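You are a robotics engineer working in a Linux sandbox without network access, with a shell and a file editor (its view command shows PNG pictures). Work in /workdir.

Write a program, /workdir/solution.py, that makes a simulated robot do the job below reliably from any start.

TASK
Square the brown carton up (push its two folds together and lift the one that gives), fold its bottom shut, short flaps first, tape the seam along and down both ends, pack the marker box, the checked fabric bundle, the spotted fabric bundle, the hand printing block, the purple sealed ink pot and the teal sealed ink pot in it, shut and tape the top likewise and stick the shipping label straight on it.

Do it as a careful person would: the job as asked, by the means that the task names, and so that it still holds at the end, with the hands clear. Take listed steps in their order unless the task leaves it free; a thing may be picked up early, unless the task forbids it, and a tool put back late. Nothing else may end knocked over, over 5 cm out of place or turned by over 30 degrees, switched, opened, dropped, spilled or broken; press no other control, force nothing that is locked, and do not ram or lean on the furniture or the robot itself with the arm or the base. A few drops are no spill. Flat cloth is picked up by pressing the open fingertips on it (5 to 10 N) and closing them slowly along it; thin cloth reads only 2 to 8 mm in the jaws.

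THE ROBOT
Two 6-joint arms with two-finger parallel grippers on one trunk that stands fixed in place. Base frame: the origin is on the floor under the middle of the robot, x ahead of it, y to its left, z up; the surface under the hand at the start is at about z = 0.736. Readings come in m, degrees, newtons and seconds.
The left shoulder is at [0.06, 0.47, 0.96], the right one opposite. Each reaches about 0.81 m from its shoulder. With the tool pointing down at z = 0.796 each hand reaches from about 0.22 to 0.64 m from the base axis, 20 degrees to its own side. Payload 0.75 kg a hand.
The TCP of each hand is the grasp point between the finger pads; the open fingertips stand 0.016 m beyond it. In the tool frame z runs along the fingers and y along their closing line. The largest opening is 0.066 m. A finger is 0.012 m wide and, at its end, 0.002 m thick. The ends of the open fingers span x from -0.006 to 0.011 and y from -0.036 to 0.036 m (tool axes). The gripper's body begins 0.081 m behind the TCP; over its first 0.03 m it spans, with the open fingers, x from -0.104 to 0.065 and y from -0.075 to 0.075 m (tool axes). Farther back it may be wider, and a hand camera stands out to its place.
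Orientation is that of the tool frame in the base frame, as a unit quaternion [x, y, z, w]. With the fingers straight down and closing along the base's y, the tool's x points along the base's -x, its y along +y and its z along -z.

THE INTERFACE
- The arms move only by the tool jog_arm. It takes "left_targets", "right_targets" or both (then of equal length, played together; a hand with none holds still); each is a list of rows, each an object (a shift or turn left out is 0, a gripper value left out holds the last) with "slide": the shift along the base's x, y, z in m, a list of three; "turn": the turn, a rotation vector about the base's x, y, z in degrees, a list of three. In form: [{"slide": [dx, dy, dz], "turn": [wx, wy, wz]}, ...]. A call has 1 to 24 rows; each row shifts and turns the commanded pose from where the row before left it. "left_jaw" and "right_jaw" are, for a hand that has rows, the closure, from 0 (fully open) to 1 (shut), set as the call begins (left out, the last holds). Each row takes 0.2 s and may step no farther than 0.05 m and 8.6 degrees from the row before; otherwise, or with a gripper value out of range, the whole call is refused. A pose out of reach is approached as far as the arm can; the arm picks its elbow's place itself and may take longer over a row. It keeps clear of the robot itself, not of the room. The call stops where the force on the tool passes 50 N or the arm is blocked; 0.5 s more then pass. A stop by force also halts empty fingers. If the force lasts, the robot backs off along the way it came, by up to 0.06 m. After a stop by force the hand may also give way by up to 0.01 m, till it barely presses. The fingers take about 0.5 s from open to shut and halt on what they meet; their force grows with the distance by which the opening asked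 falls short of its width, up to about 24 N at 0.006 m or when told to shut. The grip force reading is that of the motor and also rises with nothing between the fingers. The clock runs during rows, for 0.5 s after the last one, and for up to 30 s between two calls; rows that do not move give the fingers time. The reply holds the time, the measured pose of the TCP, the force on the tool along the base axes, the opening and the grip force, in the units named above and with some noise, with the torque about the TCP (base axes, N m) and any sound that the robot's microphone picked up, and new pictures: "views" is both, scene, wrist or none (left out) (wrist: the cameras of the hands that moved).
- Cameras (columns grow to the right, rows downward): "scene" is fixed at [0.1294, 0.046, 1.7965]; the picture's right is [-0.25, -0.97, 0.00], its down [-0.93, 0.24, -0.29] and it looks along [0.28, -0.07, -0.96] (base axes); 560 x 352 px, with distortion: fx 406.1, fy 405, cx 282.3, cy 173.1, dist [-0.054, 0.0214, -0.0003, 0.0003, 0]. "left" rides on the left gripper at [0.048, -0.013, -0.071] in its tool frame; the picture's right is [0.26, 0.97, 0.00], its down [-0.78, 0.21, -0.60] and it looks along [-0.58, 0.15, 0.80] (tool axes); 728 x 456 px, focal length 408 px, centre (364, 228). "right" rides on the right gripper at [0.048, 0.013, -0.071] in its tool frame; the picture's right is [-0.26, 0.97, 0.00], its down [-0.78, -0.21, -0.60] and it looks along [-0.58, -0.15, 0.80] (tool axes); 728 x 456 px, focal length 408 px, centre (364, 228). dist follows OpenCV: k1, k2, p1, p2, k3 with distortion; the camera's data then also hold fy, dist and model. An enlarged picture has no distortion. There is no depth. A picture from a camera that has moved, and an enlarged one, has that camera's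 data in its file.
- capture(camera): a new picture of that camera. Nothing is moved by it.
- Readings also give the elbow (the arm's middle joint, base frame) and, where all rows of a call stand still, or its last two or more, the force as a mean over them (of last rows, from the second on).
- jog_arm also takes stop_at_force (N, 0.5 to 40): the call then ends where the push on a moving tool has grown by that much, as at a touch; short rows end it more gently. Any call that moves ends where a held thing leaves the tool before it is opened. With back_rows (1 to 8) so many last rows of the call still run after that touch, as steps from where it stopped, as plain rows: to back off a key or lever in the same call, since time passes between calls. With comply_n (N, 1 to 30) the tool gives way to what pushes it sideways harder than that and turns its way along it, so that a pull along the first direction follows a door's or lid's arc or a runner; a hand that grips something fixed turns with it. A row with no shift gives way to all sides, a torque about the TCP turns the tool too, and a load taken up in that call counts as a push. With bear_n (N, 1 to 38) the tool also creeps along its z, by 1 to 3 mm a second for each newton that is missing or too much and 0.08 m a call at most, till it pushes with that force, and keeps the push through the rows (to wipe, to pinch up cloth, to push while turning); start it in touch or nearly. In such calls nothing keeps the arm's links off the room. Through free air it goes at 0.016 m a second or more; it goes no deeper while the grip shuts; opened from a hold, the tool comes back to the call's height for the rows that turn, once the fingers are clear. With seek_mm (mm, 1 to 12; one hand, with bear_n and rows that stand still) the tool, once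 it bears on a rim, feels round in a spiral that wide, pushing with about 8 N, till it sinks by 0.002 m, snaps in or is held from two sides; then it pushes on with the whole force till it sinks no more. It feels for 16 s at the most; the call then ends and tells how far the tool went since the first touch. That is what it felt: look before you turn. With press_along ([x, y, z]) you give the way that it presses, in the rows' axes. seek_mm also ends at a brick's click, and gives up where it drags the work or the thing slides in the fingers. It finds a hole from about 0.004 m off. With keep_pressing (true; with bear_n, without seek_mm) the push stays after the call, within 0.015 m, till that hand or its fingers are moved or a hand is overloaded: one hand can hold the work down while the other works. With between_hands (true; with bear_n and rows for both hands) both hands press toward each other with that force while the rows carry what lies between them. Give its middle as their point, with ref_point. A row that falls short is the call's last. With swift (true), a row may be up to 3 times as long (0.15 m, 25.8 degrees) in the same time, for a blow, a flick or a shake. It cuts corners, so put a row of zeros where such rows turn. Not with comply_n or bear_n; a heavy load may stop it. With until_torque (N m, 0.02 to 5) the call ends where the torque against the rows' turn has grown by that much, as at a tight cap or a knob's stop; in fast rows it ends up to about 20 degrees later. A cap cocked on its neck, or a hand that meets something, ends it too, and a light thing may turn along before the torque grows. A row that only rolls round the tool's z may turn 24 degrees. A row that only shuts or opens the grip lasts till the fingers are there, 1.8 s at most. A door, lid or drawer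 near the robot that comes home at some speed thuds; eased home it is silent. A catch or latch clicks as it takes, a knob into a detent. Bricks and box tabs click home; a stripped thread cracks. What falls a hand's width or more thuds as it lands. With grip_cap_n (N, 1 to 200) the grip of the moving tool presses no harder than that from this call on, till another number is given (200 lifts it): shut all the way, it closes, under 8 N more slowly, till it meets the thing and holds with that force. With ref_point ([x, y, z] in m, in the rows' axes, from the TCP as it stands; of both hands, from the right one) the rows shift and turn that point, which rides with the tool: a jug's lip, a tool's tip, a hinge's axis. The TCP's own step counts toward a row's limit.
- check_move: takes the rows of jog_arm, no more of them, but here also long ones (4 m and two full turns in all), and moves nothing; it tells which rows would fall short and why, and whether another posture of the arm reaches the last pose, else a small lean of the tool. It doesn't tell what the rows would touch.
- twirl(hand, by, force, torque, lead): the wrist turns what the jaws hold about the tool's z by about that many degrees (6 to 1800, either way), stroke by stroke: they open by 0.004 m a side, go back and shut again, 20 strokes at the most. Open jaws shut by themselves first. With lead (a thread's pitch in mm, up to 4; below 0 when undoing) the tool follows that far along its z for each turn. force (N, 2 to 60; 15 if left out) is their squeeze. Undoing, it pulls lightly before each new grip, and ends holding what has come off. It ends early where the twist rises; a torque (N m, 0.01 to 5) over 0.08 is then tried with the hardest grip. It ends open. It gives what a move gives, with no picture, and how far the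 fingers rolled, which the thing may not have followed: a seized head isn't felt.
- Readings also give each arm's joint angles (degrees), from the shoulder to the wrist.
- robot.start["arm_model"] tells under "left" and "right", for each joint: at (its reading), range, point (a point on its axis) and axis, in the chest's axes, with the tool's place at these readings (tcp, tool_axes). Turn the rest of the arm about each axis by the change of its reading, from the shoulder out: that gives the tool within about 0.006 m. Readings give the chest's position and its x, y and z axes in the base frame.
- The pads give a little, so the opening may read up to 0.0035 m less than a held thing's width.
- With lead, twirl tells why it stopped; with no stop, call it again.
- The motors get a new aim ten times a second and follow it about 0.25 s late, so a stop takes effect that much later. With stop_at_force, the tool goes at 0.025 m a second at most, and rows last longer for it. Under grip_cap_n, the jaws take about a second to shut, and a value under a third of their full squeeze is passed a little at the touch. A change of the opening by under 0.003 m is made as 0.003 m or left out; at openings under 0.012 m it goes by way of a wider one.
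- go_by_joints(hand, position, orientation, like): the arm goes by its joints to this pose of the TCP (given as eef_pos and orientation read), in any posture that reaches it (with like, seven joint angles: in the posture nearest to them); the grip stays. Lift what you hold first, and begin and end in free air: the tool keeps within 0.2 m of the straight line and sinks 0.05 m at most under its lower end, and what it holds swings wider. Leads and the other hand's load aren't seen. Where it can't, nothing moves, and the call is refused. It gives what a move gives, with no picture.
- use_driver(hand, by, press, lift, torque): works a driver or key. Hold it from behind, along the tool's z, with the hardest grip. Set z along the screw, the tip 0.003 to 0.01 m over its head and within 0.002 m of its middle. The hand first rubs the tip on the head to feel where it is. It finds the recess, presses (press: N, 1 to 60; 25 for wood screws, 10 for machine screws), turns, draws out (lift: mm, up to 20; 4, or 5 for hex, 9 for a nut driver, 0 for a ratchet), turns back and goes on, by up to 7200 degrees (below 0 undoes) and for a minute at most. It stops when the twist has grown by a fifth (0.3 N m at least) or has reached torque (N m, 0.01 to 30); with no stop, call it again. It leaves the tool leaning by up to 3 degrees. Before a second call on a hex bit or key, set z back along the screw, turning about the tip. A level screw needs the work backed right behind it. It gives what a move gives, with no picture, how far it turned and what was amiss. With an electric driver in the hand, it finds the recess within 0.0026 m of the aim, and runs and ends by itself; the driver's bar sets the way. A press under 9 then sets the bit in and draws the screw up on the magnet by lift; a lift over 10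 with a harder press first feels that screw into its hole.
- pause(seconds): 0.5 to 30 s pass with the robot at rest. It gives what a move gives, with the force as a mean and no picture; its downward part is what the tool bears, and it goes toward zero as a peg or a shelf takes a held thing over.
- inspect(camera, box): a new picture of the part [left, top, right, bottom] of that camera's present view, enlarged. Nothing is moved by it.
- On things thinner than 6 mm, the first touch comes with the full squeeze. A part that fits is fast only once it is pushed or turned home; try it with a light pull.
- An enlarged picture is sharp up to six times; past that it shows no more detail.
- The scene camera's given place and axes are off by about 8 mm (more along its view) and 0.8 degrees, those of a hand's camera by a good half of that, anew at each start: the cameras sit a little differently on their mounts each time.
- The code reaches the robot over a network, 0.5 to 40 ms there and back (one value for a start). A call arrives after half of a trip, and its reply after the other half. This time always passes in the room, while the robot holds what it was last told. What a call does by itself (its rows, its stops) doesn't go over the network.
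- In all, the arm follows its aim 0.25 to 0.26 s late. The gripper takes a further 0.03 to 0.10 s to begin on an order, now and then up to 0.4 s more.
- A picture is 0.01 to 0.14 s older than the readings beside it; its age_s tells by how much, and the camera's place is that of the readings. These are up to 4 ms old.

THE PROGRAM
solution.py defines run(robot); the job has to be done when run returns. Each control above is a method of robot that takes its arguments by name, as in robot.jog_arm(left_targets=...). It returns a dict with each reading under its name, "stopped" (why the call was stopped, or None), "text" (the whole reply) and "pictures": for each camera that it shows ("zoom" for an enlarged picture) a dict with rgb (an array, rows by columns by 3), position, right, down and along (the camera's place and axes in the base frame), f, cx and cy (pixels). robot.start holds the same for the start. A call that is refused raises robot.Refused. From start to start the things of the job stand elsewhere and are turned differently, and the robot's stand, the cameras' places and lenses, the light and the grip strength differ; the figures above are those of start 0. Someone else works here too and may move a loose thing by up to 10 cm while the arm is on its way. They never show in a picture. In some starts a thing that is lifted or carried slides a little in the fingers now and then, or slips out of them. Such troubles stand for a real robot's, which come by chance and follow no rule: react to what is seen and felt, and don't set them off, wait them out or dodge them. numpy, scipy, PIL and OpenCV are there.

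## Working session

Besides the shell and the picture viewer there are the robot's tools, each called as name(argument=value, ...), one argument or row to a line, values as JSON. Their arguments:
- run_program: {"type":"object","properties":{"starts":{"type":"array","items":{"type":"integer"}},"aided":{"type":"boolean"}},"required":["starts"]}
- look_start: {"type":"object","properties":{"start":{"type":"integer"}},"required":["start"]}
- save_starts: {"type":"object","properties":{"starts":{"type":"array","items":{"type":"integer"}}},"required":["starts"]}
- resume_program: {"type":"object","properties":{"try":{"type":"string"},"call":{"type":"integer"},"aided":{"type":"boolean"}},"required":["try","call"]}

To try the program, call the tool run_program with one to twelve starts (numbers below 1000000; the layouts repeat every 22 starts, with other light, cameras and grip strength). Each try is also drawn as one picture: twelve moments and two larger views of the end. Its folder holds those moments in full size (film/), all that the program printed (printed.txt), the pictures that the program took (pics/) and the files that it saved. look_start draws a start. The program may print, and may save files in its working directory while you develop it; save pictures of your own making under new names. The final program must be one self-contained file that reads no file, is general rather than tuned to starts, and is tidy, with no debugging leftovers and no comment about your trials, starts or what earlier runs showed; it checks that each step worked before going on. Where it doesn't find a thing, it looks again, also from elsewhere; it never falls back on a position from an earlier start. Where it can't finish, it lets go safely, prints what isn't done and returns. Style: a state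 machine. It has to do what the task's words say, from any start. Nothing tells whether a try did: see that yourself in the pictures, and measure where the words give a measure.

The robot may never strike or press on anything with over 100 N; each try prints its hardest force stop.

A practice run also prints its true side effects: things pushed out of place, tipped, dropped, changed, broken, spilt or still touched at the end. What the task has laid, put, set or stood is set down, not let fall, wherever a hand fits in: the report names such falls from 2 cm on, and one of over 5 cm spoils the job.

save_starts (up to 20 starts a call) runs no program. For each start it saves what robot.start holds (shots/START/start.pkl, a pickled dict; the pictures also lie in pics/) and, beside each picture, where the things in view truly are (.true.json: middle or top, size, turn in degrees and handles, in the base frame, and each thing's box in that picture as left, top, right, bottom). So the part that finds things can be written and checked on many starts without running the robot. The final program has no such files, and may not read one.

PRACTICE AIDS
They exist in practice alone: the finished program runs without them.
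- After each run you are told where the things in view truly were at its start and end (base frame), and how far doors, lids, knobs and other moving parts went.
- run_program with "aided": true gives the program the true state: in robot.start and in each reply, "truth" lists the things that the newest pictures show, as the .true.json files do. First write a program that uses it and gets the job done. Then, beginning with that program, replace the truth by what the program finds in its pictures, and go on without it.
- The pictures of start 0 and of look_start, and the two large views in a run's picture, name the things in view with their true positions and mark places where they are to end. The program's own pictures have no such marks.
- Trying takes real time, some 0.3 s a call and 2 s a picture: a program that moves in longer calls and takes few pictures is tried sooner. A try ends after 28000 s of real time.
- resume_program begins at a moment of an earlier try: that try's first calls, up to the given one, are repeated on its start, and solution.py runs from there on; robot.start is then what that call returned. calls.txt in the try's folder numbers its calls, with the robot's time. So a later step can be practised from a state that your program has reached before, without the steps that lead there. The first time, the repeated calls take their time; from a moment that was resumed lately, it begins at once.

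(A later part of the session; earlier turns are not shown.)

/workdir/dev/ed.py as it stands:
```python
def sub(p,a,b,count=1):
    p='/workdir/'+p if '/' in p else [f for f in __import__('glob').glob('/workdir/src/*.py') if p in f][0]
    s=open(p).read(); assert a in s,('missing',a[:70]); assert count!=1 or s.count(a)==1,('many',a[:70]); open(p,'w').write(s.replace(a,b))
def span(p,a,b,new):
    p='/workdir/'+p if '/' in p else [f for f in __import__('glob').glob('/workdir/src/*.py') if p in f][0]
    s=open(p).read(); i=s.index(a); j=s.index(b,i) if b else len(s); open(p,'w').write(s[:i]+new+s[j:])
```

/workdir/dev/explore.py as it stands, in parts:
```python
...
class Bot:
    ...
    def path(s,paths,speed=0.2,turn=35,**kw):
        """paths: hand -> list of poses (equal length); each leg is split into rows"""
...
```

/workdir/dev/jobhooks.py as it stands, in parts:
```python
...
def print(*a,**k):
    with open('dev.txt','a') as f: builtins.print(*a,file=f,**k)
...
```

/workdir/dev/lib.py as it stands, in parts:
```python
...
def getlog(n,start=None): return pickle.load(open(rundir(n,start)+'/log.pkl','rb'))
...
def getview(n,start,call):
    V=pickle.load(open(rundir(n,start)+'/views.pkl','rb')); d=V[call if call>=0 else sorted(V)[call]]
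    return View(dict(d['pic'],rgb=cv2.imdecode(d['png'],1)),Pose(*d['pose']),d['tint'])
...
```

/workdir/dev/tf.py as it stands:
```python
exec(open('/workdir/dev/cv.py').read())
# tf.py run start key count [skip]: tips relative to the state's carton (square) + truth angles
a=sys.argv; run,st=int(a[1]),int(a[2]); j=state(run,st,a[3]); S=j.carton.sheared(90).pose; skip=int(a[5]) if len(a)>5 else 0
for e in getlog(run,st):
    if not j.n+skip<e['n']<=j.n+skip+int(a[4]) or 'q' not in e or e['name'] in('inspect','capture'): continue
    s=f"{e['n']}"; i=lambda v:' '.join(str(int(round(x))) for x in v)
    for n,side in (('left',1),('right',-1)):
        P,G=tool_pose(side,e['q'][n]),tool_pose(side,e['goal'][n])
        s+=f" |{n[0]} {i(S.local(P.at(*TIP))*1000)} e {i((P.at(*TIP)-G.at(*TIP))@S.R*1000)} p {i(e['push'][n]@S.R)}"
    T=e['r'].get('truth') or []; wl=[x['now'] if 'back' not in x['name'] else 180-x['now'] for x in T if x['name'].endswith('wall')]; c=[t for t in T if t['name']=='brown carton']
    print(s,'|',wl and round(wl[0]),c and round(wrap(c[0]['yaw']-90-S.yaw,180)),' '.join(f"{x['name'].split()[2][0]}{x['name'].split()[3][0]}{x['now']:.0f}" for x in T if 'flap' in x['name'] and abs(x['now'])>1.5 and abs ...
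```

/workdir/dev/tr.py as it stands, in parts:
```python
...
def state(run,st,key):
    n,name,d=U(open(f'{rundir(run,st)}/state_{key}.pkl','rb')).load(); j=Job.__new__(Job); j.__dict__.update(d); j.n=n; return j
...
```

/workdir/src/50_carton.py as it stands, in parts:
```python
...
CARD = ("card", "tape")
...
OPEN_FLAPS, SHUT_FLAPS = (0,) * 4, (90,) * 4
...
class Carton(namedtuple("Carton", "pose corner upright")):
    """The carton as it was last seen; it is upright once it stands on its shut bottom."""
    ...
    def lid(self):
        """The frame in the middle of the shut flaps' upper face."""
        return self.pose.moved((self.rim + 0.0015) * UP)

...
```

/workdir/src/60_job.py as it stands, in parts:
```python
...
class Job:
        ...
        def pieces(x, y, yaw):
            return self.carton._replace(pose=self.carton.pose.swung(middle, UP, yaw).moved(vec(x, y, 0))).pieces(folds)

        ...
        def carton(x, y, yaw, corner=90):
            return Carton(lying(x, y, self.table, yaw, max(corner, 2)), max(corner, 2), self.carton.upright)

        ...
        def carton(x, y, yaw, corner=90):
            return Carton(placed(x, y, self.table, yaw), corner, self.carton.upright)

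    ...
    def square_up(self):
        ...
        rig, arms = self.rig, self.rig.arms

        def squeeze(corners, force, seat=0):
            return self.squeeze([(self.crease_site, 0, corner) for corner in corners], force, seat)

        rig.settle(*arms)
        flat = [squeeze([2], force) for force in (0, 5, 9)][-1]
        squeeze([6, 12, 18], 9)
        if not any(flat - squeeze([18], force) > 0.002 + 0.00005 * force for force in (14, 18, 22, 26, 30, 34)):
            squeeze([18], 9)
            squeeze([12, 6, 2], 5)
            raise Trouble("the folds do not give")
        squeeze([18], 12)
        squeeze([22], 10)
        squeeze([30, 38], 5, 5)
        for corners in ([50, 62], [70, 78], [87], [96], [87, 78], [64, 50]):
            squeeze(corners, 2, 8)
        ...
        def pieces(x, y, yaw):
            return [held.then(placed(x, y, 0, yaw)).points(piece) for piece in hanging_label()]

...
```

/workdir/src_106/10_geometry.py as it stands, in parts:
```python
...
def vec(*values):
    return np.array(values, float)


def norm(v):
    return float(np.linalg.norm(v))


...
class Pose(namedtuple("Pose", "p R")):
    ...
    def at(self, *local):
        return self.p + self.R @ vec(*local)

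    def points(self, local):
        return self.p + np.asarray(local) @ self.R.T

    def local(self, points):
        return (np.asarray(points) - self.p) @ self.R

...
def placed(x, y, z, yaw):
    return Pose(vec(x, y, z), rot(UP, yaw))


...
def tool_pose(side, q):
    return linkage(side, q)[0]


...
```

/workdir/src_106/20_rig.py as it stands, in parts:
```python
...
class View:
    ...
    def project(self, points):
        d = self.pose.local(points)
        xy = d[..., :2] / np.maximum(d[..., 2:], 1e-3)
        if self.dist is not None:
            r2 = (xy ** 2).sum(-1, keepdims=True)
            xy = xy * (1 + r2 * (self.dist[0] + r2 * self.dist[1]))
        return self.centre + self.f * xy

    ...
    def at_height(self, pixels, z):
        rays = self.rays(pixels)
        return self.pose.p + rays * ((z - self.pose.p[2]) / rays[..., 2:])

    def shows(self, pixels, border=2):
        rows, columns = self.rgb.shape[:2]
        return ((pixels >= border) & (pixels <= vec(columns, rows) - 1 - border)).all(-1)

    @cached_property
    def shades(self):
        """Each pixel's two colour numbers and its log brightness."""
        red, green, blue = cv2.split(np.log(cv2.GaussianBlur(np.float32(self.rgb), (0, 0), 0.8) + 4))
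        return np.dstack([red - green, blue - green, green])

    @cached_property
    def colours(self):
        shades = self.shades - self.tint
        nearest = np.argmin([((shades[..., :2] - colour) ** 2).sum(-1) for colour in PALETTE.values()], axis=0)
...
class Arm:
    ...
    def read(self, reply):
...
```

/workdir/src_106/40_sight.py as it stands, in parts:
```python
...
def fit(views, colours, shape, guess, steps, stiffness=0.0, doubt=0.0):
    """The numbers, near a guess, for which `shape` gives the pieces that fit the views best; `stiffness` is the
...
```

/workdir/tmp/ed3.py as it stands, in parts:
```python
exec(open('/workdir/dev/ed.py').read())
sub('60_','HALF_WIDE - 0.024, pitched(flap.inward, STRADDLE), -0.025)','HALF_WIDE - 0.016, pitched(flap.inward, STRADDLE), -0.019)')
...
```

```bash
cd /workdir && sed -i 's/for force in (14, 18, 22, 26, 30, 34)/for force in (14, 18, 22, 25)/' src/60_job.py; python3 dev/tf.py 109 11 fold_left 12 4; python3 dev/tf.py 109 11 fold_front 11 1; cat src/45_things.py
```

```text
127 |l 87 166 233 e -1 -1 0 p 0 0 0 |r 84 -35 238 e 1 0 1 p 0 0 0 | 88 -2 bb-4
128 |l 89 129 234 e 1 2 1 p 0 0 0 |r 84 -35 238 e 1 0 1 p 0 0 0 | 88 -2 bb-4
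129 |l 87 122 235 e -1 0 1 p 0 -3 0 |r 84 -35 237 e 1 0 0 p 0 3 0 | 88 -2 bb-4 lb8
130 |l 90 116 234 e 2 4 1 p 0 -5 -1 |r 83 -35 237 e 1 0 0 p 0 5 0 | 88 -2 bb-4 lb14
131 |l 90 104 226 e 2 5 -2 p 0 -6 -3 |r 83 -35 237 e 1 0 0 p 0 6 0 | 88 -2 bb-4 lb30
132 |l 91 93 217 e 3 5 -4 p 0 -6 -6 |r 84 -36 237 e 1 -1 0 p 0 6 0 | 88 -2 bb-4 lb47
133 |l 91 86 208 e 3 6 -6 p 0 -4 -7 |r 84 -36 237 e 2 -1 0 p 0 4 0 | 87 -2 bb-3 lb64
134 |l 87 75 195 e -1 2 -8 p 0 -2 -8 |r 84 -36 237 e 2 -1 0 p 0 2 0 | 88 -2 bb-3 lb84
135 |l 84 68 188 e -4 -2 -3 p 0 -1 -5 |r 84 -36 237 e 2 -1 0 p 0 0 0 | 88 -2 bb-3 lb93
136 |l 85 68 191 e -3 -2 -1 p 0 -1 -5 |r 84 -36 237 e 2 -1 0 p 0 0 0 | 88 -2 bb-3
137 |l 88 70 193 e 0 0 1 p 0 -1 -5 |r 84 -36 237 e 2 -1 0 p 0 0 0 | 88 -2 bb-3 lb88
138 |l 87 69 193 e -1 -1 1 p 0 -1 -5 |r 86 -38 236 e 3 -3 -1 p 0 0 0 | 88 -2 bb-2 lb82
165 |l 83 70 193 e 3 0 2 p -5 0 0 |r -110 45 228 e -2 0 -2 p 5 0 -1 | 90 -1 fb14 lb92 bb45 rb87
166 |l 83 69 193 e 3 0 2 p -7 0 0 |r -97 45 223 e -3 0 -3 p 7 0 -4 | 90 -1 fb30 lb92 bb45 rb87
167 |l 83 69 193 e 3 0 2 p -6 0 0 |r -85 44 214 e -3 -1 -5 p 6 0 -6 | 90 -1 fb49 lb92 bb45 rb87
168 |l 83 69 193 e 3 0 3 p -5 0 0 |r -76 44 201 e -4 -1 -8 p 5 0 -8 | 89 -1 fb67 lb91 bb45 rb88
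169 |l 85 69 193 e 5 0 2 p -2 0 0 |r -70 44 188 e -5 -1 -8 p 2 0 -9 | 89 -1 fb82 lb92 bb45 rb89
170 |l 89 69 192 e 10 -1 2 p 0 0 0 |r -65 43 180 e -4 -2 -2 p 0 0 -6 | 89 0 lb92 bb45 ft-2
171 |l 86 69 192 e 6 0 2 p 0 0 0 |r -62 -20 184 e -1 20 -1 p 0 0 -4 | 89 0 fb89 lb92 bb44
172 |l 86 69 192 e 6 0 2 p 0 0 0 |r -63 -21 182 e -2 19 -3 p 0 0 -15 | 89 0 lb92 bb43
173 |l 86 68 193 e 5 -2 1 p 0 0 0 |r -64 -25 180 e -3 15 -5 p 0 0 -15 | 90 0 bb23
174 |l 86 68 197 e 5 -1 5 p 0 0 0 |r -64 -25 180 e -3 15 -5 p 0 0 -15 | 90 0 bb23 lb91
175 |l 72 145 262 e 2 1 -1 p 0 0 0 |r -64 -25 180 e -3 15 -5 p 0 0 -15 | 90 0 bb23


class Good(Thing):
    """A thing to pack. `hold` tells where the fingers take it (along it, how high, how wide it is there) and how the
    hand leans; `slot` is its pose in the carton, and `turns` are the headings from which it looks the same."""

    def __init__(self, name, colour, pieces, patch, period, hold, slot):
        super().__init__(name, (colour,), pieces, patch, period)
        self.along, self.height, self.width, self.lean = hold
        self.slot, self.gape = placed(*slot), min(self.width + 0.02, WIDE)

    def grip(self, roll=0.0):
        """The hand's pose in the good's frame."""
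        return tip_at(vec(self.along, 0, self.height + 0.02 * abs(sin(roll))), rot(X, roll) @ pitched(X, self.lean))

    @property
    def square_grips(self):
        return [self.grip(roll) for roll in (0, 4, -4, 8, -8)]

    @property
    def far_grips(self):
        """Grips that reach farther, as they lean more and may sit askew."""
        along = -0.025 if self.period == 180 else self.along
        return [tip_at(vec(along, 0, self.height + 0.02 * abs(sin(roll))), rot(heading(skew), roll) @ pitched(heading(skew), 34))
                for skew in ((0, 10, -10, 18, -18) if self.period > 15 else (0,)) for roll in (0, 5, -5, 10, -10, 14, -14)]

    def stowed(self):
        """The hand's pose in the carton. It only just fits between the long flaps, so it rolls to reach aside."""
        upright = self.slot.then(self.grip())
        rolled = [upright.swung(upright.at(*TIP), Y, roll) for roll in np.arange(-25, 25, 0.5)]
        hand = min(rolled, key=lambda pose: abs(pose.at(*RAIL)[0]))
        foot = np.vstack(self.pieces) * vec(1, 1, 0)
        return hand.moved((self.slot.p[2] - hand.then(self.grip().inverse()).points(foot)[:, 2].min()) * UP)


def goods():
    box = [brick((-0.055, -0.0225, 0), (0.055, 0.0225, 0.02))]
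    bundle = [brick((-0.049, -0.02, 0.005), (0.049, 0.02, 0.028))]
    block = [brick((-0.024, -0.024, 0.003), (0.024, 0.024, 0.02)), drum(0, 0, 0.011, 0.02, 0.043)]
    pot = [drum(0, 0, 0.022, 0.03, 0.041)]
    return [
        Good("marker box", "blue", box, 0.07, 180, (-0.022, 0.005, 0.045, 25), (0.033, -0.056, 0.007, -90)),
        Good("checked fabric bundle", "pink", bundle, 0.08, 180, (0.024, 0.007, 0.042, 2), (0.036, 0.061, 0.006, -90)),
        Good("spotted fabric bundle", "green", bundle, 0.08, 180, (0.025, 0.007, 0.042, 2), (-0.036, 0.063, 0.006, -90)),
        Good("hand printing block", "card", block, 0.05, 90, (0.004, 0.024, 0.024, 34), (-0.034, -0.074, 0.007, -96)),
        Good("purple ink pot", "purple", pot, 0.045, 15, (0.004, 0.023, 0.044, 26), (-0.036, -0.018, 0.006, -96)),
        Good("teal ink pot", "teal", pot, 0.045, 15, (0.003, 0.023, 0.044, 22), (0.032, -0.044, 0.027, -90))]


def tape_gun():
    return Thing("tape gun", ("red", "tape"), [drum(-0.1045, 0.059, 0.054, -0.024, 0.024),
                                               brick((-0.294, 0.023, -0.012), (-0.165, 0.045, 0.012))], 0.11, 360, (-0.1045, 0.059))


def shipping_label():
    return Thing("shipping label", ("white",), [brick((-0.057, -0.038, 0), (0.057, 0.038, 0))], 0.09, 180)


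# The gun's frame has its origin in the roller, x from the handle toward the roller and z along the roller's axle.
ROLLER, GUN_HEIGHT, HANDLE, LABEL_HEIGHT = 0.012, 0.029, 0.022, 0.075
GUN_GRIP = tip_at(vec(-0.169, 0.034, -0.024), pitched(X, 43))
GUN_TAPE = [drum(-0.1045, 0.059, 0.054, -0.024, 0.024),
            np.vstack([drum(0, 0, ROLLER, -0.024, 0.024), drum(-0.06, 0.07, 0.001, -0.024, 0.024)])]


def gun_held(droop=1.5, along=0.0, across=0.0):
    """The gun's pose in the tool frame, once it has turned and slid between the fingers."""
    return GUN_GRIP.inverse().then(placed(along, 0, across, 0).swung(vec(-0.224, 0, 0.012), Y, droop))


def label_grip(slant):
    """The hand's pose in the label's frame; it comes from the right, at this angle to the label's length."""
    return tip_at(vec(-0.051, -0.02, 0), frame(heading(slant) * sin(78) - UP * cos(78), -UP))


def hanging_label():
    """The three thirds of the label as they hang from the fingers, in the frame that it was taken in."""
    edges = np.cumsum([vec(-0.057, 0, 0)] + [0.038 * vec(cos(droop), 0, -sin(droop)) for droop in (4, 18, 24)], axis=0)
    held = placed(0, 0, 0, 0).swung(vec(-0.051, -0.02, 0), X, -22)
    return [held.points([edge + y * Y for edge in pair for y in (-0.038, 0.038)]) for pair in zip(edges, edges[1:])]


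def gun_taping(y, z, lean):
    """The gun's pose in the frame of the carton's lid, with its roller on the seam's plane."""
    forward, aside = -UP * cos(lean) - Y * sin(lean), -Y * cos(lean) + UP * sin(lean)
    return Pose(vec(0, y, z), np.column_stack([forward, aside, np.cross(forward, aside)]))
```

```bash
cd /workdir && cat dev/tr.py | head -30; cat > tmp/a.py <<'E'
exec(open('/workdir/dev/cv.py').read())
import os,glob
for d in sorted(glob.glob('/workdir/runs/*/state_take_good.pkl')):
    run,st=d.split('/')[-2].split('_start'); run,st=int(run),int(st)
    if not os.path.exists(os.path.dirname(d)+'/views.pkl'): continue
    s=f'{run} {st}'
    for key,dn in (('lay_over',0),('stand_up1',0),('take_good',1)):
        try: j=state(run,st,key); v=getview(run,st,j.n+dn)
        except Exception as e: continue
        m=j.carton.middle
        sh=lambda x,y,yaw:Carton(placed(x,y,j.table,yaw),90,False)
        c=sh(*fit([v],CARD,lambda *n:sh(*n).pieces(SHUT_FLAPS),(*m[:2],0),(0.012,0.012,5)))
        g=np.array([(x,y,0) for x in np.linspace(-0.07,0.07,15) for y in np.linspace(-0.105,0.105,22)])
        cols,rows=np.int32(v.project(c.lid.points(g))).T; S=(v.shades[rows,cols]-v.tint).reshape(15,22,3)
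        s+=f" | {key} {np.percentile(S[...,2],[10,50,90]).round(2)} seam {norm(np.median(S[6:9],axis=(0,1))-np.median(S[[1,2,3,11,12,13]],axis=(0,1))):.2f}"
    print(s)
E
python3 tmp/a.py; grep -h -E "rips|contrast" runs/10[3-6]_*/dev.txt | sed 's/  */ /g' | cut -c1-100
```

```text
exec(open('/workdir/dev/lib.py').read())
class U(pickle.Unpickler):
    def persistent_load(s,n): return globals().get(n)
def state(run,st,key):
    n,name,d=U(open(f'{rundir(run,st)}/state_{key}.pkl','rb')).load(); j=Job.__new__(Job); j.__dict__.update(d); j.n=n; return j
def trace(run,st,key,count,hands='lr',skip=0,frame=None):
    j=state(run,st,key); S=frame or j.carton.pose; L=[e for e in getlog(run,st) if j.n+skip<e['n']<=j.n+skip+count]
    for e in L:
        if 'q' not in e or e['name'] in('inspect','capture'): continue
        s=f"{e['n']}"
        for n,side in (('left',1),('right',-1)):
            if n[0] not in hands: continue
            P,G=tool_pose(side,e['q'][n]),tool_pose(side,e['goal'][n]); i=lambda v:' '.join(str(int(round(x))) for x in v)
            s+=f" | {n[0]} tip {i(S.local(P.at(*TIP))*1000)} e {i((P.at(*TIP)-G.at(*TIP))@S.R*1000)} rot {i(turn_of(P.R@G.R.T)@S.R)} push {i(e['push'][n]@S.R)} F {i(-np.array(e['r'][n+'_ft_force'])@S.R)} op {e['r'][n+'_opening']*1000:.1f}"
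        print(s,e['r'].get('heard') or '')
if __name__=='__main__' and len(sys.argv)>1:
    a=sys.argv; trace(int(a[1]),int(a[2]),a[3],int(a[4]),*(a[5:6] or ['lr']),*map(int,a[6:7]))
 rips 2 snaps 0 calls 7 [ -2. -127. -10.]
 rips 7 snaps 0 calls 16 [-1. 13. 15.]
 rips 5 snaps 0 calls 12 [ 2. 114. 14.]
 rips 3 snaps 0 calls 7 [ -0. 139. -41.]
 contrast [0.65 0.64 0.59 0.57 0.52 0.5 0.47 0.4 0.34 0.29 0.24 0.19]
 rips 2 snaps 0 calls 7 [ -1. -134. -9.]
 rips 7 snaps 0 calls 17 [-2. 19. 14.]
 rips 5 snaps 0 calls 13 [ 2. 115. 14.]
 rips 3 snaps 0 calls 7 [ -2. 136. -40.]
 contrast [0.4 0.36 0.33 0.29 0.25 0.2 0.15 0.12 0.12 0.11 0.16 0.19]
 rips 3 snaps 0 calls 6 [ -1. -133. -14.]
 rips 7 snaps 0 calls 17 [-4. 10. 12.]
 rips 5 snaps 0 calls 13 [ 1. 114. 12.]
 rips 2 snaps 0 calls 6 [ -4. 134. -43.]
 contrast [0.37 0.33 0.3 0.26 0.22 0.17 0.12 0.11 0.1 0.13 0.18 0.21]
 rips 2 snaps 0 calls 7 [ 0. -124. -8.]
 rips 6 snaps 0 calls 14 [-2. 11. 16.]
 rips 6 snaps 0 calls 15 [ 1. 117. 13.]
 rips 2 snaps 0 calls 6 [ 1. 140. -41.]
 contrast [0.61 0.59 0.56 0.53 0.5 0.48 0.45 0.42 0.4 0.36 0.31 0.28]Traceback (most recent call last):
  File "/workdir/tmp/a.py", line 14, in <module>
    cols,rows=np.int32(v.project(c.lid.points(g))).T; S=(v.shades[rows,cols]-v.tint).reshape(15,22,3)
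                                                         ~~~~~~~~^^^^^^^^^^^
IndexError: index 814 is out of bounds for axis 0 with size 350
```

```bash
cd /workdir && cat > tmp/e.py <<'E'
exec(open('/workdir/dev/ed.py').read())
sub('20_','''    @cached_property
    def colours(self):''','''    def shades_at(self, points):
        columns, rows = np.int32(np.clip(self.project(points), 0, vec(*self.rgb.shape[1::-1]) - 1)).T
        return self.shades[rows, columns]

    @cached_property
    def colours(self):''')
E
python3 tmp/e.py; sed -i 's/cols,rows=np.int32(v.project(c.lid.points(g))).T; S=(v.shades\[rows,cols\]-v.tint)/S=(v.shades_at(c.lid.points(g))-v.tint)/' tmp/a.py; python3 tmp/a.py
```

```text
89 1 | stand_up1 [-0.2  -0.2  -0.16] seam 0.00 | take_good [-1.18 -0.59 -0.36] seam 0.30
102 6 | lay_over [-0.21 -0.16 -0.11] seam 0.12 | stand_up1 [-0.23 -0.15 -0.13] seam 0.01 | take_good [-1.06 -0.5  -0.3 ] seam 0.27
105 17 | lay_over [-0.17 -0.06  0.  ] seam 0.39 | stand_up1 [-0.11 -0.02  0.01] seam 0.01 | take_good [-0.8  -0.38 -0.13] seam 0.33
105 6 | lay_over [-0.21 -0.16 -0.11] seam 0.12 | stand_up1 [-0.23 -0.15 -0.12] seam 0.01 | take_good [-1.02 -0.51 -0.29] seam 0.27
106 4 | lay_over [-0.32 -0.19 -0.12] seam 0.43 | stand_up1 [-0.22 -0.14 -0.11] seam 0.01 | take_good [-0.86 -0.52 -0.31] seam 0.19
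```

```bash
cd /workdir && cat > tmp/g.py <<'E'
exec(open('/workdir/dev/cv.py').read())
for x in sys.argv[1:]:
    run,st,k=x.split('_'); run,st=int(run),int(st); k=k.strip('0')
    j=state(run,st,'tape_seam'+k); a=state(run,st,'tape_near_end'+k).n; b=state(run,st,'tape_far_end'+k).n; s=x+':'
    for e in getlog(run,st):
        if (a+4<e['n']<=j.n+5 or b-1<e['n']<=b+13) and e['name']=='jog_arm':
            p=j.carton.lid.local(tool_pose(-1,e['q']['right']).at(*j.gun_in_hand.p))*1000
            if abs(p[1])<170 and p[2]<50: s+=f" {p[1]:.0f},{p[2]:.0f}"+(e['r'].get('heard') or '').upper()[:9]
    print(s)
E
python3 tmp/g.py 105_6_0 105_6_1 105_17_0 106_4_0
```

```text
105_6_0: -144,-5 -136,-47 -141,-43 -145,-42 -135,-42RIP -134,-32 -134,-19 -134,-9RIP -136,22 -108,18 -110,18 -110,27 -103,22 -108,14RIP 115,14 143,-4 148,-18 145,-18 144,-16 136,-15RIP 136,-20RIP 136,-31 136,-40RIP 137,-42SNAP 147,28
105_6_1: -149,-12 -142,-47 -144,-43 -134,-46RIP -133,-36RIP -133,-26 -133,-14RIP -133,14 -105,13 -106,21 -109,19 -111,19 -116,12RIP 114,12 142,-3 146,-19 144,-16 134,-18RIP 134,-23 135,-34 134,-43RIP 136,-43SNAP, RIP 149,25
105_17_0: -150,-10 -144,-52 -144,-45 -143,-42 -132,-42RIP -128,-31 -128,-20 -127,-10RIP -135,22 -107,20 -108,20 -109,23 -111,15RIP -98,15 114,14 144,-4 149,-19 147,-17 145,-14 138,-18RIP 138,-26RIP 138,-32 139,-41RIP 139,-41SNAP 146,26
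106_4_0: -154,-14 -146,-54 -146,-47 -143,-43 -124,-42RIP -124,-29RIP -125,-15 -124,-8 -138,24 -108,20 -108,15RIP -97,16 -87,15RIP -78,15 117,13RIP 143,2 147,-13 146,-15 140,-18RIP 140,-28RIP 140,-32 140,-41 142,-39RIP, SNAP 149,29
```

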